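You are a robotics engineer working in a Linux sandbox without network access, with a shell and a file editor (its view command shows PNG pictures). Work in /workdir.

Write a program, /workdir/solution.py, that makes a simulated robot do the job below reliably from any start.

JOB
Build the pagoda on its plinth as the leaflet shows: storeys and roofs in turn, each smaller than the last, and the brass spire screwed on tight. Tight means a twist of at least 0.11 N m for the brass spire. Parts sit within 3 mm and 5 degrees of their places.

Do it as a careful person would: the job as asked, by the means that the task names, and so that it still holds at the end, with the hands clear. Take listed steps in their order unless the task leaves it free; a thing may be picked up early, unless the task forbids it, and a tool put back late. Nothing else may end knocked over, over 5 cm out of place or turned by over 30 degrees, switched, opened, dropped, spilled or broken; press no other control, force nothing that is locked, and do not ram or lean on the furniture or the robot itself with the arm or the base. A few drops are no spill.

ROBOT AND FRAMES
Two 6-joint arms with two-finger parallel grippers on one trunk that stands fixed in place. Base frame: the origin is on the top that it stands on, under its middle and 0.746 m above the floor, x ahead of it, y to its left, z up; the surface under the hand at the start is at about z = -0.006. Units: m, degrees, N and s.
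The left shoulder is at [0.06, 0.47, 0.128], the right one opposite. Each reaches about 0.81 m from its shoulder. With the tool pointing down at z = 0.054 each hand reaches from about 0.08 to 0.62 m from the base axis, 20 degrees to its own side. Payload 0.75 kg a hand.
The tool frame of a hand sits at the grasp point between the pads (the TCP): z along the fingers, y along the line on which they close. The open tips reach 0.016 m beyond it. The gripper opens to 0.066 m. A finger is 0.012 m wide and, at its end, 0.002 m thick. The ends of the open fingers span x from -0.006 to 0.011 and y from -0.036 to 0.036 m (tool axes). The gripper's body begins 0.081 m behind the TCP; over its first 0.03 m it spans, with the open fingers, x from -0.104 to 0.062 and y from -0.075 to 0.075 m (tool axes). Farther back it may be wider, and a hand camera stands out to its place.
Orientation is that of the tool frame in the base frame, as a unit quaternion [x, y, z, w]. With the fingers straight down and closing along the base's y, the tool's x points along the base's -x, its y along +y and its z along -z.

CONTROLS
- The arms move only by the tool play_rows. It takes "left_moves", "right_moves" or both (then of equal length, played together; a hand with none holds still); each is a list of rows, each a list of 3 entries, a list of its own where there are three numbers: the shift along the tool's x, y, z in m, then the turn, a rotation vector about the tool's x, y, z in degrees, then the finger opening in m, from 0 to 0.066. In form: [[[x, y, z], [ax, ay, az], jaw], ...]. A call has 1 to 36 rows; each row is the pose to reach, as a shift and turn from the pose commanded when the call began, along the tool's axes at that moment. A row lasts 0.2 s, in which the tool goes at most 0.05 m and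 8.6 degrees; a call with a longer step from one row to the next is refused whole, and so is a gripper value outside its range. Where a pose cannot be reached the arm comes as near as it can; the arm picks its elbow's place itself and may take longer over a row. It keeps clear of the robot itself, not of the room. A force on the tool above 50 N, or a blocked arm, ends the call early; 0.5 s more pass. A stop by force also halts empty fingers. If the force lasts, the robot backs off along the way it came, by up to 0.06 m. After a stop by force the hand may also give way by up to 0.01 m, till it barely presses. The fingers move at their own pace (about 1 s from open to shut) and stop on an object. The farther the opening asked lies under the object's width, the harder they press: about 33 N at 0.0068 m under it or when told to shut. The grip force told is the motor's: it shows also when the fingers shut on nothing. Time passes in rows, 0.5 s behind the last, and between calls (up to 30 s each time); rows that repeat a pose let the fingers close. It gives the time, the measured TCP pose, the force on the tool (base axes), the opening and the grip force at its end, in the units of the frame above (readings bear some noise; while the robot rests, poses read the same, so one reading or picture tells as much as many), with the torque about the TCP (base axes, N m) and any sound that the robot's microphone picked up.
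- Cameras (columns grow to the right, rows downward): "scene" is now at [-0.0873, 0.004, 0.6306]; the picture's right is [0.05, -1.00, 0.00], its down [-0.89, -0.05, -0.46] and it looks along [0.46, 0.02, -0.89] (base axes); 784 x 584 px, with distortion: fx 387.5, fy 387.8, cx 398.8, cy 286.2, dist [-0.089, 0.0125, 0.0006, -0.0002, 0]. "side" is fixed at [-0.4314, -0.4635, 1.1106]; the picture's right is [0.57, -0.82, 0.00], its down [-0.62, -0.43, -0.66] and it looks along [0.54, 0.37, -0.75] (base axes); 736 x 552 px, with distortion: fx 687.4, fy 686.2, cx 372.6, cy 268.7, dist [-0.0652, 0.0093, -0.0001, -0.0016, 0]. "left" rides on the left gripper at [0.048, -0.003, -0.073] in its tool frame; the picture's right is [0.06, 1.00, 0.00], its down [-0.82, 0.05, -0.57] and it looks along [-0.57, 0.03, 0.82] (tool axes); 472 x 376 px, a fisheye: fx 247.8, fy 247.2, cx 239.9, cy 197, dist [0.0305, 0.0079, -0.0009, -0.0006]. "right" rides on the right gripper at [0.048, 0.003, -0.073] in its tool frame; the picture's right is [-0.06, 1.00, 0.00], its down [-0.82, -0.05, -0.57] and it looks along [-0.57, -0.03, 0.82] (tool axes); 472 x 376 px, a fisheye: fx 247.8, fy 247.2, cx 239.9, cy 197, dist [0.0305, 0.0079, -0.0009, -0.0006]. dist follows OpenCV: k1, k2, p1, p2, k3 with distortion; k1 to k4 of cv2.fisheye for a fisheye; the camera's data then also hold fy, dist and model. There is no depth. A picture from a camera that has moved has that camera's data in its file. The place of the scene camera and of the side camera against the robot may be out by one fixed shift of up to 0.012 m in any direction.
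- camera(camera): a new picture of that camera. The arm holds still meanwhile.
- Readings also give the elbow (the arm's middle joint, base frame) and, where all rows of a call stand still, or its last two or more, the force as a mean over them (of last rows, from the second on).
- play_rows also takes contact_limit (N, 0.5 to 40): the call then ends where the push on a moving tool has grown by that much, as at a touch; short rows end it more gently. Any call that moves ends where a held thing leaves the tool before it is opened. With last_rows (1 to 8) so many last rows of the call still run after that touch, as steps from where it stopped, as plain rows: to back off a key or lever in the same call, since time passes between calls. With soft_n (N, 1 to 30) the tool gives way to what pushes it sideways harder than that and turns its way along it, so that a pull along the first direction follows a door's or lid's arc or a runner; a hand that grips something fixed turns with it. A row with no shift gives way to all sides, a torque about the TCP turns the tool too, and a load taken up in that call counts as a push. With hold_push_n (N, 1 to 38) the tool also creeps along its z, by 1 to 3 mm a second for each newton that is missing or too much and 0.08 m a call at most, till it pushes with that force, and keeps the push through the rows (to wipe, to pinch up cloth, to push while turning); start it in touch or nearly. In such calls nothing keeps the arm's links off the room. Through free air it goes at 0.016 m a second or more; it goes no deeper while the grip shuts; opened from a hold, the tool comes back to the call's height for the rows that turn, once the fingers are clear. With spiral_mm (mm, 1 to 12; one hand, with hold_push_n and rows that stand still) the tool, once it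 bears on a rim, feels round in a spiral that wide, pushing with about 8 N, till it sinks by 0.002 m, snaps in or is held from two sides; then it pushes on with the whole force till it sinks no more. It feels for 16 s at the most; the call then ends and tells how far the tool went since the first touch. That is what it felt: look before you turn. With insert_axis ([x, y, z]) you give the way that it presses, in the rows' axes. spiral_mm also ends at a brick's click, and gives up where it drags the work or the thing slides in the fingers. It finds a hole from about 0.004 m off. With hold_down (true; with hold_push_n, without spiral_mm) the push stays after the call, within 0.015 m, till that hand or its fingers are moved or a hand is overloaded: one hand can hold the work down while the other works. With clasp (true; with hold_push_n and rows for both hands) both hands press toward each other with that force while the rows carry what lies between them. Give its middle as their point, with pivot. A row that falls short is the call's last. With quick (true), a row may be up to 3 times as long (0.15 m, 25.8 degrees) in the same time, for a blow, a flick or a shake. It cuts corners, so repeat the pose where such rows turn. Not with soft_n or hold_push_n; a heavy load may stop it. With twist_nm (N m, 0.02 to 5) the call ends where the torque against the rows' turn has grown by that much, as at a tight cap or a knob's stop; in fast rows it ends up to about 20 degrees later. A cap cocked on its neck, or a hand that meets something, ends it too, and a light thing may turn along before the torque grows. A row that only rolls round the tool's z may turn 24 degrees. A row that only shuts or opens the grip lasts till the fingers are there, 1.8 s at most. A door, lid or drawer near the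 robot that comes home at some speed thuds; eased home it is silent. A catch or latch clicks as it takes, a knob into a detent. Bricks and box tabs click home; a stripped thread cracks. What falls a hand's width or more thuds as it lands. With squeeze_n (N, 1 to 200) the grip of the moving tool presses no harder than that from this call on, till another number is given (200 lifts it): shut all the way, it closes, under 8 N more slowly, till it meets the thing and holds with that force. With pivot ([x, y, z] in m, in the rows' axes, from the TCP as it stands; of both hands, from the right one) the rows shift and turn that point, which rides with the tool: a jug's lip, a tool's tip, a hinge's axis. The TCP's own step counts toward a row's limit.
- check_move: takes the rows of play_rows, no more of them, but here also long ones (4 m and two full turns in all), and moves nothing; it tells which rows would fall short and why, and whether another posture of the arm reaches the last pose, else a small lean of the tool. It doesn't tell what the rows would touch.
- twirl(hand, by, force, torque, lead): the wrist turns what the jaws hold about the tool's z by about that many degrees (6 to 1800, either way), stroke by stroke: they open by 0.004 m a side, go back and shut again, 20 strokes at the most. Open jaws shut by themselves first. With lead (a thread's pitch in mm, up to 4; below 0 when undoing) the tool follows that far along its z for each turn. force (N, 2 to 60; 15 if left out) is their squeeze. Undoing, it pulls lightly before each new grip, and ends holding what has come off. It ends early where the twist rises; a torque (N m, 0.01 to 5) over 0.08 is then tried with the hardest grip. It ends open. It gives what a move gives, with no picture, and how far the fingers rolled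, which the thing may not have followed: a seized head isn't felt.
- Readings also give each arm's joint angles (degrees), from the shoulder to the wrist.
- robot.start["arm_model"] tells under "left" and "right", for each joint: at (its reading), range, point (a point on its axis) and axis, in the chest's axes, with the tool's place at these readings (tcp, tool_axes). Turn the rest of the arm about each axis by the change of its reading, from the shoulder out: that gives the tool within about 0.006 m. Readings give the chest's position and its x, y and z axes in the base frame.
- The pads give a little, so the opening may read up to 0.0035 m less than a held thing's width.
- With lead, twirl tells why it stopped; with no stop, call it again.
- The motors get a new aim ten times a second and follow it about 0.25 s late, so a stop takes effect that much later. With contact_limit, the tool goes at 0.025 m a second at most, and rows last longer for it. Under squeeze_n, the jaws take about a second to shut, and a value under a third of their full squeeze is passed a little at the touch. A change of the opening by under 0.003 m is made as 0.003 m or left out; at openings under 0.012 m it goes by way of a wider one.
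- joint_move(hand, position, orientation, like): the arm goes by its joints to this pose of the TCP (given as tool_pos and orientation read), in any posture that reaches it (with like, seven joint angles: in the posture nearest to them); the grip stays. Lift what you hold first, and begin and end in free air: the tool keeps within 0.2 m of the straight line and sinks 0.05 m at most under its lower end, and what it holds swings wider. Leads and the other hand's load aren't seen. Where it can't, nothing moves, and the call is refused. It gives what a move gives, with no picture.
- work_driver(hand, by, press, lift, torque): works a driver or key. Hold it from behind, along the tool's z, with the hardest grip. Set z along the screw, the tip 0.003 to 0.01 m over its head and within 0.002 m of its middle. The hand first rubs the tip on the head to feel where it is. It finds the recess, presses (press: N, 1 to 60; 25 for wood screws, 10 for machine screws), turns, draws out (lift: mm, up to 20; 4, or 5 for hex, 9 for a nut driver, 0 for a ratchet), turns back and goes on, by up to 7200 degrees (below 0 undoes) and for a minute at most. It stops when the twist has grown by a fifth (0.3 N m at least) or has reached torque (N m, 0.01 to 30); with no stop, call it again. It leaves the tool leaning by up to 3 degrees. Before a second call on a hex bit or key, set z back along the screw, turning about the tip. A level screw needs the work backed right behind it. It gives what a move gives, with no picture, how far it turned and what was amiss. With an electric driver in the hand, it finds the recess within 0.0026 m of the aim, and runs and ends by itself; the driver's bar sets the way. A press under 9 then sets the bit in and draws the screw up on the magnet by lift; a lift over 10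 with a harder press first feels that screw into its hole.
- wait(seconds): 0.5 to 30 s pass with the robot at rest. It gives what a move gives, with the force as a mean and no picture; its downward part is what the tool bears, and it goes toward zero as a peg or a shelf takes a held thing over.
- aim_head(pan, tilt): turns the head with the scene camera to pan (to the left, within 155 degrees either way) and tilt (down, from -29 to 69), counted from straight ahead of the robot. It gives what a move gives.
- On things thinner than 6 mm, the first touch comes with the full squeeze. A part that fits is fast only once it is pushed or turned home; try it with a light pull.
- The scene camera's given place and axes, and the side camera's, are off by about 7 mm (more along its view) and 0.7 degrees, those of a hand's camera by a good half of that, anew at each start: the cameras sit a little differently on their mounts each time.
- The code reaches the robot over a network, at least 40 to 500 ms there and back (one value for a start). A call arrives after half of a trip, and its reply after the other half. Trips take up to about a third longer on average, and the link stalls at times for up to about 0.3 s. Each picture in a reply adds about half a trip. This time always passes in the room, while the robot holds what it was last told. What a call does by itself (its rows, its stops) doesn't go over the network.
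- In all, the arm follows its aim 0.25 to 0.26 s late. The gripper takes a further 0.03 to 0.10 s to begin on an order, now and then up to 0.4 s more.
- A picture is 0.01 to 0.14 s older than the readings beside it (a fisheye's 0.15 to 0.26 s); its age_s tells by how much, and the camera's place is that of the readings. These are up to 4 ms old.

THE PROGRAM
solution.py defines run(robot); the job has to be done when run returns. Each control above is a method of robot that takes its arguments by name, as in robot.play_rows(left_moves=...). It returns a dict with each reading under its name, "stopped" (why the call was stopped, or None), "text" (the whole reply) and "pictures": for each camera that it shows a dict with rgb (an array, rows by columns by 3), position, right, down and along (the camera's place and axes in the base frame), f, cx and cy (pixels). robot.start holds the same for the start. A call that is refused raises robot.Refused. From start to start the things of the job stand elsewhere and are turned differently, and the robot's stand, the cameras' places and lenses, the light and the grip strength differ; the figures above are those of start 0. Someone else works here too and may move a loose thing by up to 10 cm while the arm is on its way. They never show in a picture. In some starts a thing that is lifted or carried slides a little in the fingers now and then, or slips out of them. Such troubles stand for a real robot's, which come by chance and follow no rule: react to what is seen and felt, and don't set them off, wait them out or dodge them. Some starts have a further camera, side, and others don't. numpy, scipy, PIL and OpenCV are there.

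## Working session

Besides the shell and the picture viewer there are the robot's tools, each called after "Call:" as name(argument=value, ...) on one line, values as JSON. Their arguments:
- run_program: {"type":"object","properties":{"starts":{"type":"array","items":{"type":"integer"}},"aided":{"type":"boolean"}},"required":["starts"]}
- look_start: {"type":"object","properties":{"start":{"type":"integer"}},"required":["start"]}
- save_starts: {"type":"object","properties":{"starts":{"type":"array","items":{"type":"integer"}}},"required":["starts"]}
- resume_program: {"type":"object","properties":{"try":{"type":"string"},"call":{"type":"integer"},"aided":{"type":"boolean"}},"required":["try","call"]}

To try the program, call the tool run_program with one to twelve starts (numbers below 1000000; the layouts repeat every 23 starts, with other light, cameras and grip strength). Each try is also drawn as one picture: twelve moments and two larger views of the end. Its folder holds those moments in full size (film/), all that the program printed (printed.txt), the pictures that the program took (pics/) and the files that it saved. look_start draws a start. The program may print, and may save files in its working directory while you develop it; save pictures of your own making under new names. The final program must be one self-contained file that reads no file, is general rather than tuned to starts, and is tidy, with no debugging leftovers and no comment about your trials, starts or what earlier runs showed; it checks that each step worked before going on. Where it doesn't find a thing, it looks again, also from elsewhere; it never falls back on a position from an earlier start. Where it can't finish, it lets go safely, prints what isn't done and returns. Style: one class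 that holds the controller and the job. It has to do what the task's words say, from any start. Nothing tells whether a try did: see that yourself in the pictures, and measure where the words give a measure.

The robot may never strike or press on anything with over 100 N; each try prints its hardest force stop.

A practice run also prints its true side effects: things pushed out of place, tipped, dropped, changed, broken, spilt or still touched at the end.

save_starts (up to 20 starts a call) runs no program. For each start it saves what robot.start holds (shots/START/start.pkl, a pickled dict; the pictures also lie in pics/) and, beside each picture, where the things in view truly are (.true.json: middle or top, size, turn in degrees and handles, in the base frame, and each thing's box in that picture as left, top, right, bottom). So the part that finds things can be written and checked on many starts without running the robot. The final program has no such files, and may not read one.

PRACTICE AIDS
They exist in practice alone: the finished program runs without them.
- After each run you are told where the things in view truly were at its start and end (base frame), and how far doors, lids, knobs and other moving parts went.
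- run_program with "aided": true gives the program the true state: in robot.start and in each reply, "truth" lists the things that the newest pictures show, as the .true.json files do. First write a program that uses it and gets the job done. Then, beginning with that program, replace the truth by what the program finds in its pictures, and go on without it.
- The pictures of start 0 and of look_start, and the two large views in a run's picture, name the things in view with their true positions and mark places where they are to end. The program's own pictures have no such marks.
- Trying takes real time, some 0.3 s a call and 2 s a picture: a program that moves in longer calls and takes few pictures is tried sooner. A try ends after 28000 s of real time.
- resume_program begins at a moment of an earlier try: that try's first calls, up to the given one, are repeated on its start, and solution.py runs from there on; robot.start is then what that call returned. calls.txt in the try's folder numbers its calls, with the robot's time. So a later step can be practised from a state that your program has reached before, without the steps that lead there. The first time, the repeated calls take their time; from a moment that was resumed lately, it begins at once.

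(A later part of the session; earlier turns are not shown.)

```bash
cd /workdir && cat src/c0.py
```

```text
PARK = {hand: downward((0.3, SHOULDERS[hand][1], 0.28)) for hand in SHOULDERS}
TIPS = pose((0.0045, 0, 0.0169))
STICTION = np.radians([0.35, 0.65, 0.45, 0.15, 0.15, 0.15])
DOWN = np.array([0, 0, -1.0])

def grip(k, quarter, pitch):
    """Tool pose in a part's axes, with the pads' ends on its middle."""
    depth = PARTS[k].tips + 0.005 * abs(np.sin(np.radians(pitch)))
    return downward((0, 0, depth + 0.005), quarter, pitch) @ pose((0, 0, 0.005 / np.cos(np.radians(pitch)))) @ inv(TIPS)

class Builder:
    """Stacks the pagoda with both arms, steering each move by the cameras."""

    def __init__(self, robot):
        self.robot = robot
        self.read, self.gap, self.aim, self.mount = {}, {}, {}, {}
        self.jaw = dict.fromkeys(SHOULDERS, OPEN)
        self.held = dict.fromkeys(SHOULDERS)
        self.trim = {hand: np.zeros(6) for hand in SHOULDERS}
        self.unsure = {hand: np.diag(np.radians([1.3, 0.9, 1.1, 2.5, 2.5, 2.5]) ** 2) for hand in SHOULDERS}
        self.places, self.stack = {}, [np.eye(4)]
        self.table, self.leaflet, self.floor = 0.0, None, None
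        self.head, self.head_fix = None, np.eye(4)
        self.note(robot.start)

    # Moving the arms

    def note(self, reply):
        for hand in SHOULDERS:
            if hand + '_tool_pos' in reply:
                self.read[hand] = solve(hand, read_pose(reply, hand))
                self.gap[hand] = reply[hand + '_finger_gap']
        self.reply = reply
        return reply

    def tool(self, hand):
        """Where the tool truly is: its reading, with the joints' learnt offsets."""
        return forward(hand, self.read[hand] + self.trim[hand])

    def joints(self, hand, T):
        return solve(hand, T) - self.trim[hand]

    def reset(self, hand, rise=0.02):
        """Go up a little to a command that is known exactly."""
        q = self.read[hand]
        for T in (lifted(forward(hand, q), rise), forward(hand, q - np.radians([0, 3, 0, 0, 0, 0]))):
            try:
                self.note(self.robot.joint_move(hand=hand, position=T[:3, 3].tolist(), like=list(self.reply[hand + '_joint angles']),
                                                orientation=Rotation.from_matrix(T[:3, :3]).as_quat().tolist()))
                self.aim[hand] = solve(hand, T)
                return
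            except self.robot.Refused:
                continue
        self.aim[hand] = q - droop(hand, q)

    def play(self, hand, stops, jaw=None, stride=0.04, rest=1, **options):
        """Command these joint angles one after the other."""
        self.jaw[hand] = self.jaw[hand] if jaw is None else jaw
        path = [self.aim[hand]]
        for q in stops:
            path += list(line(hand, path[-1], q, stride)) + [q] * rest
        for at in range(1, len(path), 20):
            back = inv(forward(hand, self.aim[hand]))
            steps = [untwist(back @ T) for T in forward(hand, path[at:at + 20])]
            rows = [[step[:3].tolist(), np.degrees(step[3:]).tolist(), float(self.jaw[hand])] for step in steps]
            reply = self.note(self.robot.play_rows(**{hand + '_moves': rows}, **options))
            self.aim[hand] = path[at:at + 20][-1]
            if reply['stopped'] or any('out of reach' in key for key in reply):
                self.reset(hand)
                raise RuntimeError(f'the {hand} arm stopped short: {reply["stopped"] or "out of reach"}')

    def fingers(self, hand, jaw, **options):
        self.play(hand, [self.aim[hand]], jaw, rest=2, **options)

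    def shift(self, hand, step, **options):
        """Move the tool straight by step (base axes) and tell how far it went that way."""
        before = self.tool(hand)
        change = self.joints(hand, pose(step) @ before) - self.read[hand]
        if not np.isfinite(change).all():
            raise RuntimeError(f'the {hand} arm is at the end of its reach')
        slip = self.aim[hand] + droop(hand, self.read[hand]) - self.read[hand]
        free = np.where(slip * change < 0, np.sign(change) * 1.6 * STICTION, 0) * (np.abs(change) > 0.5 * STICTION)
        self.play(hand, [self.aim[hand] + free + change * share for share in (0.1, 0.4, 0.7, 1, 1)], rest=0, **options)
        return (self.tool(hand) - before)[:3, 3] @ unit(np.array(step))

    def approach(self, hand, goal, point=(0, 0, 0.016), within=0.0009, tries=4):
        """Settle on goal from above, with each joint's friction taken up the way that it goes on downward."""
        q = self.joints(hand, goal)
        trend = self.joints(hand, lifted(goal, -0.008)) - q
        if not np.isfinite(trend).all():
            raise RuntimeError(f'the {hand} arm cannot reach its goal')
        way = np.sign(trend)
        lead = way * STICTION - droop(hand, q)
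        if np.abs(self.aim[hand] - self.read[hand] - lead).max() < np.radians(0.7) and apart(goal, self.tool(hand))[0] < 0.012:
            lead = np.r_[(self.aim[hand] - self.read[hand])[:3], lead[3:]]
        for attempt in range(tries):
            back = q + lead - trend - way * (2 * STICTION + np.radians(0.25))
            self.play(hand, [back, back, q + lead - trend * 0.6, q + lead - trend * 0.25, q + lead, q + lead], rest=0, stride=0.025)
            miss = carry(goal, point) - carry(self.tool(hand), point)
            if np.linalg.norm(miss * (1, 1, 0.6)) < within * (1 + 0.2 * attempt):
                break
            lead = lead + (q - self.read[hand]) * (0.9, 0.9, 0.9, 0.4, 0.4, 0.4)

    # Keeping clear

    def level(self, k):
        """Base-frame pose of a built part, or of the seat for the next one."""
        return self.places[0] @ (self.stack[k] if k < len(self.stack) else self.stack[-1] @ pose((0, 0, PARTS[k - 1].rise)))

    def things(self, without=()):
        poses = {**self.places, **{k: self.level(k) for k in range(len(self.stack)) if 0 in self.places}}
        return [b for k, T in poses.items() if k not in without for b in part_boxes(k, T)]

    def balls(self, hand, tools=None, load=None):
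        tools = self.tool(hand) if tools is None else tools
        load = load or self.held[hand]
        centres, radii = arm_balls(hand, tools, PARTS[load.k].width if load else OPEN)
        if load:
            points = carry(load.pose, part_balls(load.k)) @ np.swapaxes(tools[..., :3, :3], -1, -2) + tools[..., None, :3, 3]
            centres, radii = np.concatenate([centres, points], -2), np.r_[radii, [0.008] * points.shape[-2]]
        return centres, radii

    def room(self, hand, tools, without=(), load=None, other=None, low=False):
        """The least distance of the arm and its load from anything, at each tool pose; low leaves out fingers over the table."""
        centres, radii = self.balls(hand, np.asarray(tools), load)
        gaps = clearance(FIXED + [HEAD] + [self.leaflet] * bool(self.leaflet) + self.things(without), centres, radii).min(-1)
        gaps[..., UPPER_ARM] = 1
        height = centres[..., 2] - radii - self.table
        height[..., :8] += low
        height[..., UPPER_ARM.stop:] += low
        gaps = np.minimum(gaps, height)
        far, sizes = self.balls(OTHER[hand]) if other is None else other
        if len(far):
            gaps = np.minimum(gaps, (np.linalg.norm(centres[..., None, :] - far, axis=-1) - sizes).min(-1) - radii)
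        return np.nan_to_num(gaps.min(-1), nan=-1)

    def travel(self, hand, goal):
        """Take the cheapest way to goal that keeps clear of everything known."""
        ends = [self.read[hand] + self.trim[hand], solve(hand, goal)]
        if not np.isfinite(ends).all():
            raise RuntimeError(f'the {hand} arm cannot reach its goal')
        nodes = list(ends)
        for T in forward(hand, ends):
            inward = unit((SHOULDERS[hand] - T[:3, 3]) * (1, 1, 0))
            nodes += [solve(hand, pose(pull * inward - rise * DOWN) @ T) for rise in (0, 0.03, 0.07, 0.13, 0.2, 0.28)
                      for pull in (0, 0.08, 0.18) if rise or pull]
        for share in (0, 0.5, 1):
            middle = ends[0] + share * (ends[1] - ends[0])
            for out, z in ((0.25, 0.2), (0.25, 0.38), (0.4, 0.15), (0.4, 0.33)):
                q = solve(hand, downward(SHOULDERS[hand] * (1, 1, 0) + (out, 0, z)))
                nodes.append(np.r_[middle[0], q[1:5], middle[5]])
        nodes = np.array(ends + [np.clip(q, LOWEST, HIGHEST) for q in nodes[2:] if np.isfinite(q).all()])
        tools = forward(hand, nodes)[:, :3, 3]
        cost = np.linalg.norm(tools[:, None] - tools, axis=-1) + 0.1 * np.abs(nodes[:, None] - nodes).max(-1) + 0.05
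        least, fresh = {}, True
        while fresh:
            before, route = dijkstra(cost, indices=0, return_predecessors=True)[1], [1]
            while route[0]:
                route.insert(0, before[route[0]])
            legs = list(zip(route, route[1:]))
            fresh = [leg for leg in legs if leg not in least]
            for a, b in fresh:
                gaps = self.room(hand, forward(hand, line(hand, nodes[a], nodes[b], 0.015)))
                least[a, b] = gaps.min()
                cost[a, b] += 0.1 * np.sum(np.maximum(1 - gaps / 0.035, 0) ** 3)
        if min(least[leg] for leg in legs) < min(0.004, *self.room(hand, forward(hand, ends)) - 0.003):
            raise RuntimeError(f'no free way for the {hand} arm')
        stops = nodes[route[1:]] - self.trim[hand]
        self.play(hand, stops - droop(hand, stops), stride=0.03 if self.held[hand] else 0.04)

    def park(self):
        for hand in sorted(SHOULDERS, key=lambda hand: -self.tool(hand)[2, 3]):
            if apart(self.tool(hand), PARK[hand])[0] > 0.04:
                self.travel(hand, PARK[hand])

    # Seeing

    def look(self, camera):
        view = make_view(self.robot.camera(camera=camera)['pictures'][camera])
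        if camera in self.mount:
            view.pose = self.tool(camera) @ self.mount[camera]
            view.hidden = finger_mask(view, self.mount[camera], self.gap[camera])
        elif camera == 'scene':
            view.pose = view.pose @ self.head_fix
        view.known = cover(view, FIXED + [self.leaflet] * bool(self.leaflet)) if camera == 'scene' else view.known
        if camera == 'scene':
            for hand in SHOULDERS:
                view.hidden |= cover(view, (), *self.balls(hand))
        return view

    def calibrate(self):
        """Find how the three cameras sit: the hands' by their fingers, the head's by the arms' base plates."""
        for hand in SHOULDERS:
            self.reset(hand)
            self.fingers(hand, OPEN)
            views = []
            for T in (downward(PARK[hand][:3, 3] + (0.06, -0.3 * SHOULDERS[hand][1], 0), 0, -15), PARK[hand]):
                self.travel(hand, T)
                views.append(self.look(hand))
            self.mount[hand] = find_mount(views, inv(forward(hand, self.read[hand])) @ views[-1].pose)
        self.turn_head(0, 62)
        view = self.look('scene')
        view.hidden |= cover(view, FIXED[2:])
        lever = np.eye(6)
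        lever[:3, 3:] = np.cross(view.pose[:3, 3], np.eye(3)).T
        plates = search(view, PLATES, [turn('z', a) for a in (-1, 0, 1)], lattice(0.032, 0.004, np.arange(-0.032, 0.033, 0.008)),
                        lever @ spread(0.012, 0.012, 0.6, 0.6) @ lever.T)
        if plates.score > 0.5:
            self.head_fix = inv(plates.pose @ view.pose)

    def turn_head(self, pan, tilt):
        if self.head != (pan, tilt):
            self.note(self.robot.aim_head(pan=pan, tilt=tilt))
            self.head = (pan, tilt)

    def survey(self, needed):
        """Look over the table with the head until the needed parts are seen, and note all that lies there."""
        self.park()
        loose, seen = list(range(len(self.stack), SPIRE + 1)) + [0] * (len(self.stack) == 1), {}
        for direction in ((0, 62), (30, 58), (-30, 58), (0, 45)):
            self.turn_head(*direction)
            view = self.look('scene')
            if self.leaflet is None:
                self.leaflet = find_leaflet(view, self.table)
                view.known |= cover(view, [self.leaflet] * bool(self.leaflet))
            if len(self.stack) > 1:
                view.known |= cover(view, [b for k in range(len(self.stack)) for b in part_boxes(k, self.level(k))])
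            fits = find_parts(view, [k for k in loose if k not in seen], (0.25, 0, self.table), 0.62)
            seen.update({k: view.pose @ f.pose for k, f in fits.items()})
            if self.floor is None and len(fits) > 3:
                self.table = float(np.median([T[2, 3] for k, T in seen.items() if k != SPIRE]))
            if direction[0] == 0 and len(seen) == len(fits):
                self.floor = top_view(view, (0.25, 0, self.table), 0.62)
            if all(k in seen for k in needed):
                break
        for k, T in seen.items():
            eye = view.pose[:3, 3]
            self.places[k] = T if k == SPIRE else pose(eye + (T[:3, 3] - eye) * (self.table - eye[2]) / (T[2, 3] - eye[2]), upright(T)[:3, :3])
        lost = [PARTS[k].name for k in needed if k not in seen]
        if lost:
            raise RuntimeError('cannot find the ' + ' and '.join(lost))

    def sight(self, hand, view, group, guess, span, vague, others=(), learn=False):
        """Fit a group near its guessed pose in a hand's picture; with learn, what differs corrects the joints' offsets."""
        q = self.read[hand] + self.trim[hand]
        J = np.stack([untwist(inv(guess) @ forward(hand, q) @ inv(forward(hand, q + 1e-5 * e)) @ guess) for e in np.eye(6)], 1) / 1e-5
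        doubt = J @ self.unsure[hand] @ J.T + vague
        if span:
            values, axes = np.linalg.eigh(doubt[3:, 3:])
            leans = [s * np.sqrt(value) * axis for value, axis in zip(values, axes.T) if value > 0.03 ** 2 for s in (-1.3, 1.3)]
            shifts = lattice(span, 0.0035, (-0.3 * span, 0, 0.3 * span)) @ facing(guess[:3, 3] - view.pose[:3, 3]).T
            found = search(view, group, [guess @ twist(np.r_[0, 0, 0, lean]) for lean in [np.zeros(3)] + leans], shifts, doubt, others, 3)
        else:
            found = fit(view, group, inv(view.pose) @ guess, doubt, others, reaches=(7, 4, 3, 2))
        if learn and found.score > 0.4:
            self.learn(hand, J, untwist(inv(guess) @ view.pose @ found.pose), vague + 3 * found.doubt)
            view.pose = self.tool(hand) @ self.mount[hand]
        return found

    def learn(self, hand, J, miss, noise):
        total = inv(J @ self.unsure[hand] @ J.T + noise)
        if miss @ total @ miss < 30:
            gain = self.unsure[hand] @ J.T @ total
            self.trim[hand] = self.trim[hand] + gain @ miss
            self.unsure[hand] = self.unsure[hand] - gain @ J @ self.unsure[hand] + np.eye(6) * np.radians(0.12) ** 2

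    def locate(self, hand, k, first):
        """Find a loose part with the hand's camera, also where it has been moved to; tells how far that is."""
        view, group, guess = self.look(hand), [(PARTS[k].shape, np.eye(4))], self.places[k]
        vague = spread(0.005, 0.004, 0.5, 2) if first else spread(0.003, 0.003, 0.5, 1)
        found = self.sight(hand, view, group, guess, 0.035 if first else 0.007, vague, learn=first)
        if found.score < 0.5:
            wide = find_parts(view, [k], guess[:3, 3], 0.16)
            if k not in wide:
                raise RuntimeError(f'the {PARTS[k].name} is not where it was')
            found = wide[k]
        self.places[k] = quartered(upright(view.pose @ found.pose), guess)
        return apart(guess, self.places[k])[0]
```

```bash
cd /workdir && cat src/c1.py; cat src/x0.py src/dev.py; cat lib.py
```

```text
    # Picking up and putting down

    def merit(self, hand, grips, without, load=None):
        """How comfortably the arm takes each of these poses and leaves it upward: below 0 it cannot, 1 is ample."""
        grips, alone = np.asarray(grips), (np.zeros((0, 3)), np.zeros(0))
        ease = np.min([slack(hand, lifted(grips, rise)) for rise in (-0.005, 0.05)], 0) / 12
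        able = ease > 0
        if able.any():
            ease[able] = np.minimum(ease[able], self.room(hand, grips[able], without, load, alone, low=True) / 0.025)
        return np.minimum(ease, 1 + 0.02 * ease)

    def best_grips(self, k, T, seat=False):
        """For each hand and pitch, the merit and the best quarter turn of a grip on the part at T."""
        best = {}
        for hand in SHOULDERS:
            for pitch in (-20, -10, 0, 10, 20, 30, 36):
                grips = [T @ grip(k, quarter, pitch) for quarter in (0, 90, 180, 270)]
                ease = self.merit(hand, grips, range(k + 1) if seat else [k])
                q = np.nan_to_num(solve(hand, np.array(grips)))
                ease = ease - 0.03 * np.abs(q[:, 5] + q[:, 3]) - 0.003 * abs(pitch - 15) * (ease > 0.2)
                best[hand, pitch] = (ease.max(), 90 * ease.argmax())
        return best

    def pick(self, hand, k, hold):
        """Take a part from the table with the tool at hold, a pose in its axes."""
        part = PARTS[k]
        for _ in range(4):
            self.travel(hand, lifted(self.places[k] @ hold, 0.05))
            if self.locate(hand, k, True) < 0.03:
                break
        for _ in range(4):
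            above = part.rise + 0.006 - part.tips
            if self.merit(hand, [self.places[k] @ hold], [k])[0] < -0.2:
                raise RuntimeError(f'the {part.name} needs another grip')
            self.approach(hand, lifted(self.places[k] @ hold, above), within=0.0012)
            moved = self.locate(hand, k, False)
            if moved > 0.02:
                raise RuntimeError(f'the {part.name} has been moved')
            miss = (inv(self.places[k] @ hold @ TIPS) @ lifted(self.tool(hand) @ TIPS, -above))[:3, 3]
            if abs(miss[1]) < 0.0015 + 0.1 * (OPEN - part.width) and np.linalg.norm(miss) < 0.004:
                break
        drop = (self.tool(hand) - self.places[k] @ hold)[2, 3]
        if self.shift(hand, drop * DOWN) < drop - 0.005:
            self.shift(hand, -0.04 * DOWN)
            raise RuntimeError(f'the fingers met the {part.name}')
        self.fingers(hand, 0)
        if not -0.006 < self.gap[hand] - part.width < 0.002:
            self.release(hand)
            raise RuntimeError(f'missed the {part.name}')
        self.held[hand] = SimpleNamespace(k=k, pose=inv(self.tool(hand)) @ self.places.pop(k))
        self.shift(hand, -0.03 * DOWN)
        self.check_hold(hand)

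    def check_hold(self, hand):
        """Make sure that the part is still between the fingers, and measure how it sits there."""
        load = self.held[hand]
        if self.gap[hand] < PARTS[load.k].width - 0.007:
            self.held[hand] = None
            self.fingers(hand, OPEN)
            raise RuntimeError(f'the {PARTS[load.k].name} slipped out')
        view, group = self.look(hand), [(PARTS[load.k].shape, np.eye(4))]
        found = search(view, group, [self.tool(hand) @ load.pose], lattice(0.008, 0.002, (-0.004, 0, 0.004)), spread(0.003, 0.003, 2, 2))
        if found.score > 0.4:
            load.pose = self.mount[hand] @ found.pose
        return view

    def release(self, hand):
        load, self.held[hand] = self.held[hand], None
        if load and load.k >= len(self.stack):
            self.places[load.k] = self.tool(hand) @ load.pose
        self.fingers(hand, OPEN)
        self.shift(hand, -0.035 * DOWN)

    def lower(self, hand, most, step=0.003):
        """Go down in short steps until the load is borne; tells whether it is."""
        start, gone = self.tool(hand)[2, 3], 0
        while gone < most:
            self.shift(hand, step * DOWN)
            gone += step
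            if gone - (start - self.tool(hand)[2, 3]) > 0.003:
                return True
        return False

    def put_down(self, hand, spot):
        load = self.held[hand]
        self.travel(hand, lifted(spot, 0.035) @ inv(load.pose))
        self.check_hold(hand)
        self.approach(hand, lifted(spot, 0.008) @ inv(load.pose), within=0.003)
        self.lower(hand, 0.024, 0.004)
        self.release(hand)

    def free_spots(self, radius, without):
        """Places on the bare table with this much room round them."""
        top = self.floor
        bare = top.seen & (top.grey < 0.5) & (np.abs(top.red) < 0.3) & (top.light > -0.3)
        bare = cv2.morphologyEx(bare.astype(np.uint8), cv2.MORPH_CLOSE, disc(0.005))
        wide = cv2.distanceTransform(bare, cv2.DIST_L2, 5) * CELL > radius
        places = top.places[::14, ::14][wide[::14, ::14]]
        return places[clearance(self.things(without), places + (0, 0, 0.01), np.full(len(places), radius)).min(-1) > 0]

    def relay_spot(self, k, giver, taker):
        """A free pose on the table that suits both grips, each given as (hand, pitch)."""
        places = self.free_spots(1.42 * PARTS[k].half + 0.025, [k])
        spots = np.array([pose(place) @ turn('z', yaw) for place in places for yaw in range(0, 360, 30)])
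        if not len(spots):
            raise RuntimeError('no free spot on the table')
        give, take = (self.merit(hand, spots @ grip(k, 0, pitch), [k]).reshape(-1, 4, 3) for hand, pitch in (giver, taker))
        way = np.linalg.norm(places - self.places[k][:3, 3], axis=1) + np.linalg.norm(places - self.places[0][:3, 3], axis=1)
        ease = np.minimum(give, take.max(1, keepdims=True)) - 0.2 * way[:, None, None]
        return spots[ease.argmax()]

    # Stacking

    def watch_pose(self, hand, target, obstacle):
        """A pose from which this hand's camera sees target from the side, clear of the obstacle's balls."""
        tools, taste = [], []
        for bearing in range(0, 360, 12):
            for slope, lean, distance in ((32, 14, 0.21), (32, 22, 0.21), (32, 30, 0.22), (42, 20, 0.21), (22, 25, 0.22), (30, 20, 0.27)):
                T = downward((0, 0, 0), bearing, 90 - slope - lean)
                sight = T[:3, :3] @ (-np.sin(np.radians(lean)), 0, np.cos(np.radians(lean)))
                tools.append(pose(target - distance * sight - T[:3, :3] @ self.mount[hand][:3, 3]) @ T)
                behind = target + np.outer(np.linspace(0.1, 0.7, 13), sight)
                dark = clearance(FIXED, behind[behind[:, 2] > -0.03], np.zeros(1)).min(initial=1)
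                taste.append(-0.02 * abs(slope - 32) - 4 * distance - 0.01 * lean + 3 * min(dark, 0.1))
        tools = np.array(tools)
        ease = np.minimum(slack(hand, tools) / 6, 1)
        able = ease > 0
        ease[able] = np.minimum(ease[able], self.room(hand, tools[able], other=obstacle) / 0.035)
        if ease.max() < 0.2:
            raise RuntimeError('no pose to watch from')
        return tools[np.argmax(np.where(ease > 0.2, ease + taste, -9))]

    def tower(self):
        """The built parts as a group in the axes of the next seat."""
        back = inv(self.level(len(self.stack))) @ self.places[0]
        return [(PARTS[k].shape, back @ T) for k, T in enumerate(self.stack)]

    def see_tower(self, eye, view, others=()):
        """The pose of the next seat in this hand's picture; a wide search the first time, then a close one."""
        if eye in self.seats:
            guess = inv(view.pose) @ self.seats[eye]
            found = fit(view, self.tower(), guess, spread(0.0012, 0.0012, 0.4, 0.4), others, reaches=(5, 3, 2, 2))
        else:
            found = self.sight(eye, view, self.tower(), self.level(len(self.stack)), 0.035, spread(0.004, 0.004, 0.6, 1.5), others, True)
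        if found.score < 0.3:
            raise RuntimeError('the tower is not as expected')
        self.seats[eye] = view.pose @ found.pose
        return found.pose

    def see_load(self, hand, view, first):
        """The pose of the held part in the other hand's picture."""
        load, seat = self.held[hand], inv(view.pose) @ self.seats[OTHER[hand]]
        group = [(PARTS[load.k].shape, np.eye(4)), (finger_solids(self.gap[hand]), inv(load.pose))]
        guess = load.bias @ self.tool(hand) @ load.pose
        shifts = lattice(0.03 if first else 0.006, 0.003, (-0.008, 0, 0.008)) @ facing(guess[:3, 3] - view.pose[:3, 3]).T
        found = search(view, group, [guess], shifts, spread(0.005, 0.005, 2, 2), [(shape, seat @ T) for shape, T in self.tower()])
        if found.score < 0.35:
            raise RuntimeError(f'cannot see the {PARTS[load.k].name} in the hand')
        load.bias = view.pose @ found.pose @ inv(self.tool(hand) @ load.pose)
        return [(shape, found.pose @ T) for shape, T in group]

    def offset(self, hand, eye, first=False):
        """The held part's pose in the axes of its seat, as one hand's camera sees the two."""
        load = self.held[hand]
        if eye == hand:
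            view = self.check_hold(hand)
            bodies = [(PARTS[load.k].shape, inv(self.mount[hand]) @ load.pose)]
        else:
            view = self.look(eye)
            bodies = self.see_load(hand, view, first)
        return inv(self.see_tower(eye, view, bodies)) @ bodies[0][1]

    def place(self, hand, quarter):
        """Set the held part on the tower. A roof hides its seat from its own hand, so the other hand watches."""
        load = self.held[hand]
        k, load.bias, spin, self.seats = load.k, np.eye(4), turn('z', quarter), {}
        eye, seat = OTHER[hand] if PARTS[k].stuff == SLATE else hand, self.level(k)
        if eye != hand:
            self.travel(eye, self.watch_pose(eye, seat[:3, 3], self.balls(hand, lifted(seat @ spin, 0.02) @ inv(load.pose))))
            self.see_tower(eye, self.look(eye))
        self.travel(hand, lifted(seat @ spin, 0.035) @ inv(load.pose))
        if eye != hand:
            self.check_hold(hand)
        hover = pose((0, 0, 0.0145)) @ spin
        for attempt in range(6):
            offset = self.offset(hand, eye, attempt == 0)
            miss = untwist(offset @ inv(spin))
            if attempt and np.linalg.norm(miss[:2]) < 0.0007 + 0.0002 * attempt and np.degrees(abs(miss[5])) < 1 and np.degrees(np.linalg.norm(miss[3:])) < 3:
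                break
            self.approach(hand, self.tool(hand) @ load.pose @ inv(offset) @ hover @ inv(load.pose), load.pose[:3, 3])
        self.sink(hand, eye, offset, spin)

    def sink(self, hand, eye, offset, spin):
        k, load = self.held[hand].k, self.held[hand]
        self.shift(hand, (offset[2, 3] - 0.006) * DOWN)
        offset = self.offset(hand, eye)
        self.shift(hand, (offset[2, 3] + 0.002) * DOWN)
        offset = self.offset(hand, eye)
        self.stack.append(self.stack[-1] @ pose((0, 0, PARTS[k - 1].rise)))
        self.release(hand)
        self.look(eye)

    def add(self, k):
        """Bring one storey or roof to the tower, by way of a spot on the table if no one grip serves at both ends."""
        self.survey([k] + [0] * (k == 1))
        picks, seats = self.best_grips(k, self.places[k]), self.best_grips(k, self.level(k), seat=True)
        hand, pitch = max(picks, key=lambda key: min(picks[key][0], seats[key][0]))
        if min(picks[hand, pitch][0], seats[hand, pitch][0]) > 0.15:
            self.pick(hand, k, grip(k, picks[hand, pitch][1], pitch))
            self.place(hand, seats[hand, pitch][1] - picks[hand, pitch][1])
        else:
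            giver, taker = max(picks, key=picks.get), max(seats, key=seats.get)
            spot = self.relay_spot(k, giver, taker)
            self.pick(giver[0], k, grip(k, picks[giver][1], giver[1]))
            self.put_down(giver[0], spot @ turn('z', -picks[giver][1]))

    def build(self):
        self.calibrate()
        for _ in range(40):
            if len(self.stack) == SPIRE:
                break
            self.add(len(self.stack))
        self.park()

def run(robot):
    Builder(robot).build()

import pickle
np.set_printoptions(suppress=True,linewidth=200,precision=2)
NAMES=['pagoda plinth']+[n+' pagoda '+k for n in ('largest','second largest','second smallest','smallest') for k in ('storey','roof')]+['brass spire']
def truepose(t):
    if 'spire' in t['name']: return pose(t['centre'])@turn('z',t['yaw'])@turn('y',t['tilt'])@pose((0,0,-.0275))
    return pose([*t['centre'][:2],t['foot_top_z'][0]])@turn('z',t['yaw'])
def toolof(r,h): return pose(r[h+'_tool_pos'],Rotation.from_quat(r[h+'_orientation']).as_matrix())
def show(T):
    x=untwist(T); return np.r_[x[:3]*1e3,np.degrees(x[3:])]
I4=np.eye(4)

import time, traceback, os
from PIL import Image
DEV=SimpleNamespace(calls=0,views=[],truth={},n=0,b=None,log=[])
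class Counting:
    def __init__(s,r): s.r=r;s.start=r.start;s.Refused=r.Refused
    def __getattr__(s,name):
        def call(**kw):
            r=getattr(s.r,name)(**kw);DEV.calls+=1
            for t in r.get('truth') or (): DEV.truth[t['name']]=t
            if 'time' in r: DEV.t=r['time']
            if name!='camera':
                DEV.log.append((DEV.calls,name,kw,{k:v for k,v in r.items() if k not in('pictures','truth')}))
                if r['stopped'] or 'sound' in r: print('   !',DEV.calls,name,r['stopped'],r.get('sound'))
            return r
        return call
def flush():
    for v in DEV.views:
        sc=2 if v.fisheye else 1.5
        im=cv2.resize((255*(v.rgb/255.)**.7).astype(np.uint8),None,fx=sc,fy=sc,interpolation=cv2.INTER_CUBIC)
        e=cv2.resize(v.hidden.astype(np.uint8),im.shape[1::-1]);im[(e>0)&(cv2.erode(e,np.ones((3,3)))==0)]=(0,0,255)
        for i,(o,s) in enumerate(v.marks):
            for u,w in o: cv2.circle(im,(int(round((u+.5)*sc-.5)),int(round((w+.5)*sc-.5))),1,[(0,255,0),(0,255,255),(255,0,255)][i%3],-1)
        cv2.putText(im,v.tag+' '+' '.join('%.2f'%s for o,s in v.marks[:5]),(5,20),0,.7,(255,255,0),2)
        Image.fromarray(im).save('v%s.jpg'%v.tag,quality=85)
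    DEV.views=[]
DEV.depth=0
def marking(fn):
    def g(view,*a,**k):
        DEV.depth+=1
        try: f=fn(view,*a,**k)
        finally: DEV.depth-=1
        if DEV.depth==0 and hasattr(view,'marks'):
            for x in (f.values() if isinstance(f,dict) else [f]):
                if x.rim is not None: view.marks.append((project(view,carry(x.pose,x.rim.points)),x.score))
        return f
    return g
fit,search,find_parts=marking(fit),marking(search),marking(find_parts)
def wrap(name,after=None,before=None):
    fn=getattr(Builder,name,None)
    if fn is None: return
    def g(s,*a,**k):
        if before: before(s,*a,**k)
        r=fn(s,*a,**k)
        if after: after(s,r,*a,**k)
        return r
    setattr(Builder,name,g)
def a_look(s,v,cam):
    flush();v.marks=[];v.tag='%03d%s'%(DEV.calls,cam[0]);DEV.views.append(v)
    DEV.log.append((DEV.calls,'look',cam,snapshot(s),dict(DEV.truth)))
def snapshot(s):
    import copy
    return copy.deepcopy({k:v for k,v in vars(s).items() if k not in('robot','floor','reply')})
def say(*a): print(DEV.calls,*a,flush=True)
def tru(k): return truepose(DEV.truth[NAMES[k]]) if NAMES[k] in DEV.truth else None
def rel(k):
    if tru(k) is None or tru(k-1) is None: return ''
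    return 'true %s tilt %s'%(show(quartered(inv(tru(k-1)@pose((0,0,PARTS[k-1].rise)))@tru(k),I4))[[0,1,2,5]].round(1),DEV.truth[NAMES[k]]['tilt']) if k<9 else 'true %s %s'%(DEV.truth[NAMES[9]],DEV.truth[NAMES[8]])
def scores(): return ' '.join('%.2f'%m[1] for m in DEV.views[-1].marks) if DEV.views else ''
wrap('look',a_look)
wrap('locate',lambda s,r,h,k,first,*a:say(' locate',h,k,'moved %.1f'%(r*1e3),scores(),'trim',np.degrees(s.trim[h]).round(1) if first else ''))
wrap('check_hold',lambda s,r,h:VERBOSE and say(' hold',scores(),show(turn('y',180)@quartered(s.held[h].pose,turn('y',180))).round(1),'gap',s.gap[h]))
wrap('sight',lambda s,r,h,v,g,guess,*a,**k:say(' tower',h,'%.2f'%r.score,show(inv(guess)@v.pose@r.pose).round(1),np.degrees(s.trim[h]).round(1)) if g[0][0] is PARTS[0].shape else 0)
wrap('offset',lambda s,r,h,*a,**k:say(' offset',scores(),show(quartered(r,I4)).round(1),rel(s.held[h].k),s.reply[h+'_wrist_force']))
wrap('pick',before=lambda s,h,k,hold,*a,**kw:say('pick',h,k,'pitch %.0f'%np.degrees(np.arccos(-hold[2,2])),np.degrees(solve(h,s.places[k]@hold)).round(),'t',DEV.t))
wrap('put_down',before=lambda s,h,spot,*a,**k:say('put',h,spot[:3,3]))
wrap('place',lambda s,r,*a:say(' placed',rel(len(s.stack)-1)))
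wrap('approach',lambda s,r,h,goal,point=(0,0,.016),*a,**k:say('  approach',((carry(s.tool(h),point)-carry(goal,point))*1e3).round(1)) if VERBOSE else 0)
wrap('shift',lambda s,r,h,step,**k:say('  shift %.1f of %.1f'%(r*1e3,np.linalg.norm(step)*1e3)) if VERBOSE else 0)
def checkpoint(s,*a,**k):
    pickle.dump(({k:v for k,v in vars(s).items() if k!='robot'},DEV.calls),open('state%d.pkl'%DEV.calls,'wb'))
for n in ('add','crown','screw','tighten'): wrap(n,before=checkpoint)
def run(robot):
    for t in robot.start.get('truth') or (): DEV.truth[t['name']]=t
    DEV.t=0
    b=Builder(Counting(robot))
    try:
        if RESUME:
            st,DEV.calls=pickle.load(open(RESUME,'rb'));vars(b).update(st);b.calibrate=lambda:None
        MAIN(b)
    except Exception: traceback.print_exc(file=__import__('sys').stdout)
    finally:
        flush();pickle.dump(DEV.log,open('log.pkl','wb'));say('end',DEV.t)
VERBOSE=False;RESUME=None;MAIN=lambda b:b.build()
import os
os.environ['OPENBLAS_NUM_THREADS']='1'
for _f in ['v0','v1','v2','v3','k0','k1','CLASS','x0']:
    exec(compile(''.join(open(f).read() for f in sorted(__import__('glob').glob('/workdir/src/'+('c?' if _f=='CLASS' else _f)+'.py'))),_f,'exec'))
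import glob,json,sys,time
from PIL import Image
def truth(s):
    th={}
    for f in glob.glob(f'/workdir/shots/{s}/pics/*.true.json'):
        for t in json.load(open(f))['things']: th[t['name']]=t
    return th
def startof(s): return pickle.load(open(f'/workdir/shots/{s}/start.pkl','rb'))
def loadpic(path):
    d=json.load(open(path.replace('.png','.json')));d['rgb']=np.array(Image.open(path).convert('RGB'));return d
def draw(v,os,scale=2,gam=.7):
    im=cv2.resize((255*(v.rgb/255.)**gam).astype(np.uint8),None,fx=scale,fy=scale,interpolation=cv2.INTER_CUBIC)
    for i,o in enumerate(os):
        for u,w in o: cv2.circle(im,(int(round((u+.5)*scale-.5)),int(round((w+.5)*scale-.5))),int(scale>2.5),[(0,255,0),(0,255,255),(255,0,255)][i%3],-1)
    return im
```

```bash
cd /workdir && cat t7.py; ls runs; ls runs/009_start0 runs/009_start0/pics | head -80; ls runs/010_start0/pics; cat runs/010_start0/calls.txt | head -120
```

```text
from lib import *
from geo import getpics
S,cams=pickle.load(open('fing.pkl','rb'));P=getpics('runs/006_start0');ims=[]
def face(v,T,k):
    w=PARTS[k].half;o=[]
    for a in (0,90,180,270):
        F=T@turn('z',a);e=inv(F)[:3,3]-(w,0,.015)
        if e[0]/np.linalg.norm(e)<.3: continue
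        y,z=np.meshgrid(np.arange(-.03,.03,.000125),np.arange(.032,-.002,-.000125))
        im=(255*(sample(v.rgb,project(v,carry(F,np.stack([0*y+w,y,z],-1))))/255)**.7).astype(np.uint8)
        for g in range(-30,31,5): cv2.line(im,(240+8*g,262),(240+8*g,272),(0,255,255))
        for g in range(0,31,5): cv2.line(im,(0,256-8*g),(10,256-8*g),(0,255,255))
        o.append(im)
    return o
for i in (6,7,11,12,41,42):
    x=P[i];h=x['h'];M=cams[h=='right'];k=NAMES.index(x['tag']);v=make_view(x['p']);v.hidden=finger_mask(v,M,OPEN);v.pose=toolof(x['r'],h)@M
    ims+=face(v,find_parts(v,[k],[*x['truth'][x['tag']]['centre'][:2],-.005],.12)[k].pose,k)
L={e[0]:e for e in pickle.load(open('runs/009_start0/log.pkl','rb')) if e[1]=='look'}
st=L[24][3];v=make_view(loadpic('runs/009_start0/pics/024_right.png'));M=st['mount']['right'];v.hidden=finger_mask(v,M,.057)
ims+=face(v,fit(v,[(PARTS[1].shape,I4)],inv(M)@L[29][3]['held']['right'].pose,spread(.003,.003,2,2)).pose,1)
ims+=[ims[0]*0]*(-len(ims)%3)
Image.fromarray(np.vstack([np.hstack(ims[i:i+3]) for i in range(0,len(ims),3)])).save('pics/a.jpg',quality=88)
for e in pickle.load(open('runs/010_start0/log.pkl','rb')):
    if 54<=e[0]<=66 and e[1]=='play_rows': print(e[0],len(e[2]['left_moves']),np.round(np.array(e[2]['left_moves'][-1][0])*1e3,1),e[3]['left_joint angles'],np.array(e[3]['left_tool_pos'])*1e3)
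003_start0
004_start0
005_start0
006_start0
007_start0
008_start0
009_start0
010_start0
runs/009_start0:
calls.txt
film
film.png
log.pkl
pics
printed.txt
solution.py
state14.pkl
v004l.jpg
v006l.jpg
v010r.jpg
v012r.jpg
v014s.jpg
v015s.jpg
v017r.jpg
v020r.jpg
v024r.jpg
v027l.jpg
v029r.jpg
v030l.jpg
v033l.jpg

runs/009_start0/pics:
000_left.json
000_left.png
000_right.json
000_right.png
000_scene.json
000_scene.png
000_side.json
000_side.png
004_left.json
004_left.png
007_left.json
007_left.png
012_right.json
012_right.png
014_right.json
014_right.png
016_scene.json
016_scene.png
017_scene.json
017_scene.png
020_right.json
020_right.png
023_right.json
023_right.png
028_right.json
028_right.png
032_left.json
032_left.png
034_right.json
034_right.png
036_left.json
036_left.png
039_left.json
039_left.png
000_left.json
000_left.png
000_right.json
000_right.png
000_scene.json
000_scene.png
000_side.json
000_side.png
004_left.json
004_left.png
007_left.json
007_left.png
012_right.json
012_right.png
014_right.json
014_right.png
016_scene.json
016_scene.png
017_scene.json
017_scene.png
020_right.json
020_right.png
023_right.json
023_right.png
028_right.json
028_right.png
031_right.json
031_right.png
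034_right.json
034_right.png
037_right.json
037_right.png
039_right.json
039_right.png
043_right.json
043_right.png
045_scene.json
045_scene.png
048_left.json
048_left.png
051_left.json
051_left.png
056_left.json
056_left.png
060_right.json
060_right.png
064_left.json
064_left.png
065_right.json
065_right.png
069_right.json
069_right.png
075_right.json
075_right.png
079_right.json
079_right.png
081_right.json
081_right.png
083_right.json
083_right.png
087_right.json
087_right.png
093_scene.json
093_scene.png
095_left.json
095_left.png
099_left.json
099_left.png
104_left.json
104_left.png
106_left.json
106_left.png
1 0.9 s joint_move
2 2.1 s play_rows
3 3.5 s play_rows
4 3.7 s camera
5 5.6 s play_rows
6 5.7 s camera
7 7.3 s joint_move
8 8.5 s play_rows
9 10.8 s play_rows
10 10.9 s camera
11 12.8 s play_rows
12 12.9 s camera
13 14.7 s aim_head
14 14.8 s camera
15 15.2 s camera
16 21.7 s play_rows
17 21.8 s camera
18 23.9 s play_rows
19 25.7 s play_rows
20 25.8 s camera
21 27.6 s play_rows
22 29.2 s play_rows
23 30.9 s play_rows
24 31.1 s camera
25 34.0 s play_rows
26 34.1 s camera
27 36.1 s play_rows
28 38.1 s play_rows
29 38.3 s camera
30 40.0 s play_rows
31 40.1 s camera
32 41.9 s play_rows
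33 42.0 s camera
34 43.5 s play_rows
35 45.1 s play_rows
36 45.2 s camera
37 49.6 s play_rows
38 49.7 s camera
39 54.8 s play_rows
40 54.9 s camera
41 57.0 s play_rows
42 59.0 s play_rows
43 59.1 s camera
44 60.9 s play_rows
45 62.3 s play_rows
46 63.9 s play_rows
47 64.0 s camera
48 68.8 s play_rows
49 70.0 s play_rows
50 70.2 s camera
51 75.3 s play_rows
52 76.9 s play_rows
53 77.0 s camera
54 77.2 s camera
55 79.2 s play_rows
56 81.2 s play_rows
57 81.4 s camera
58 83.5 s play_rows
59 85.6 s play_rows
60 87.6 s play_rows
61 89.6 s play_rows
62 89.7 s camera
63 91.9 s play_rows
64 94.0 s play_rows
65 94.1 s camera
66 95.8 s play_rows
67 95.9 s camera
68 97.7 s play_rows
69 97.8 s camera
70 99.4 s play_rows
71 101.0 s play_rows
72 101.1 s camera
73 105.8 s play_rows
74 107.1 s play_rows
75 111.7 s play_rows
76 111.8 s camera
77 117.4 s play_rows
78 117.5 s camera
79 119.5 s play_rows
80 121.3 s play_rows
81 121.6 s camera
82 123.3 s play_rows
83 124.9 s play_rows
84 126.6 s play_rows
85 126.7 s camera
86 130.6 s play_rows
87 130.7 s camera
```

View /workdir/start0/pics/000_scene.png

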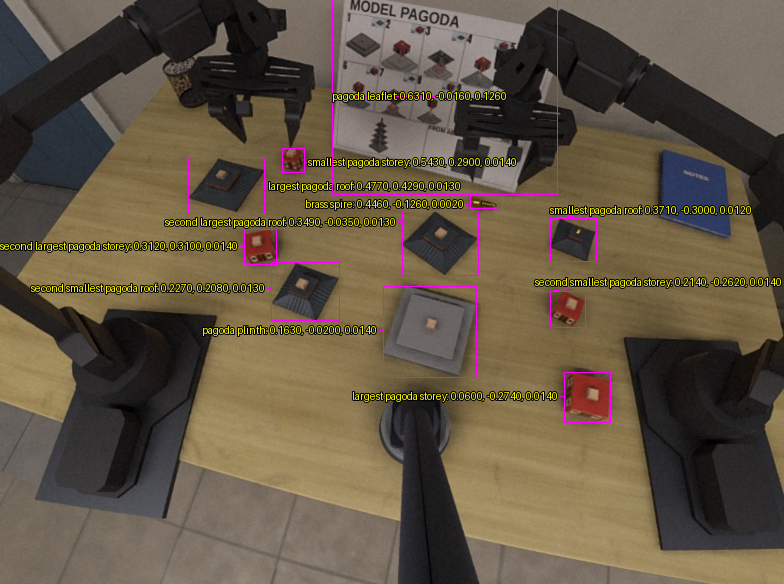

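```bash
cd /workdir && sed -i 's#pics/024_right.png#pics/028_right.png#' t7.py && python3 t7.py
```

```text
55 6 [ 9.  -6.3 25.1] [75.7, 23.6, 0.0, 81.1, 8.9, 64.6, -28.6] [156.8 -24.1 108.6]
56 7 [-1.8 -0.9 -1.8] [75.8, 23.5, 0.0, 81.0, 9.0, 64.5, -28.6] [156.7 -25.  110.4]
58 7 [-1.6 -0.6 -0.6] [75.9, 23.4, 0.0, 80.8, 9.1, 64.3, -29.3] [154.9 -27.  112.8]
59 7 [2.1 0.9 1. ] [75.9, 23.2, 0.0, 81.5, 9.0, 64.0, -29.4] [155.2 -24.4 110.9]
60 7 [-0.7  1.3 -0.1] [75.9, 23.4, 0.0, 80.8, 8.9, 64.4, -29.0] [155.5 -26.5 112.5]
61 7 [1.9 0.6 0.9] [75.9, 23.3, 0.0, 81.8, 9.4, 63.9, -29.6] [153.9 -24.1 107.8]
63 7 [-2.6  2.2 -2.7] [75.8, 23.3, 0.0, 81.1, 9.2, 63.8, -29.3] [156.8 -27.2 112.7]
64 7 [ 1.8 -1.   1.4] [75.8, 23.1, 0.0, 81.5, 9.1, 63.8, -29.2] [156.5 -25.1 111.3]
66 5 [2.3 0.5 8.5] [75.8, 23.5, 0.0, 82.5, 9.2, 62.3, -29.5] [156.2 -24.8 102.7]
```

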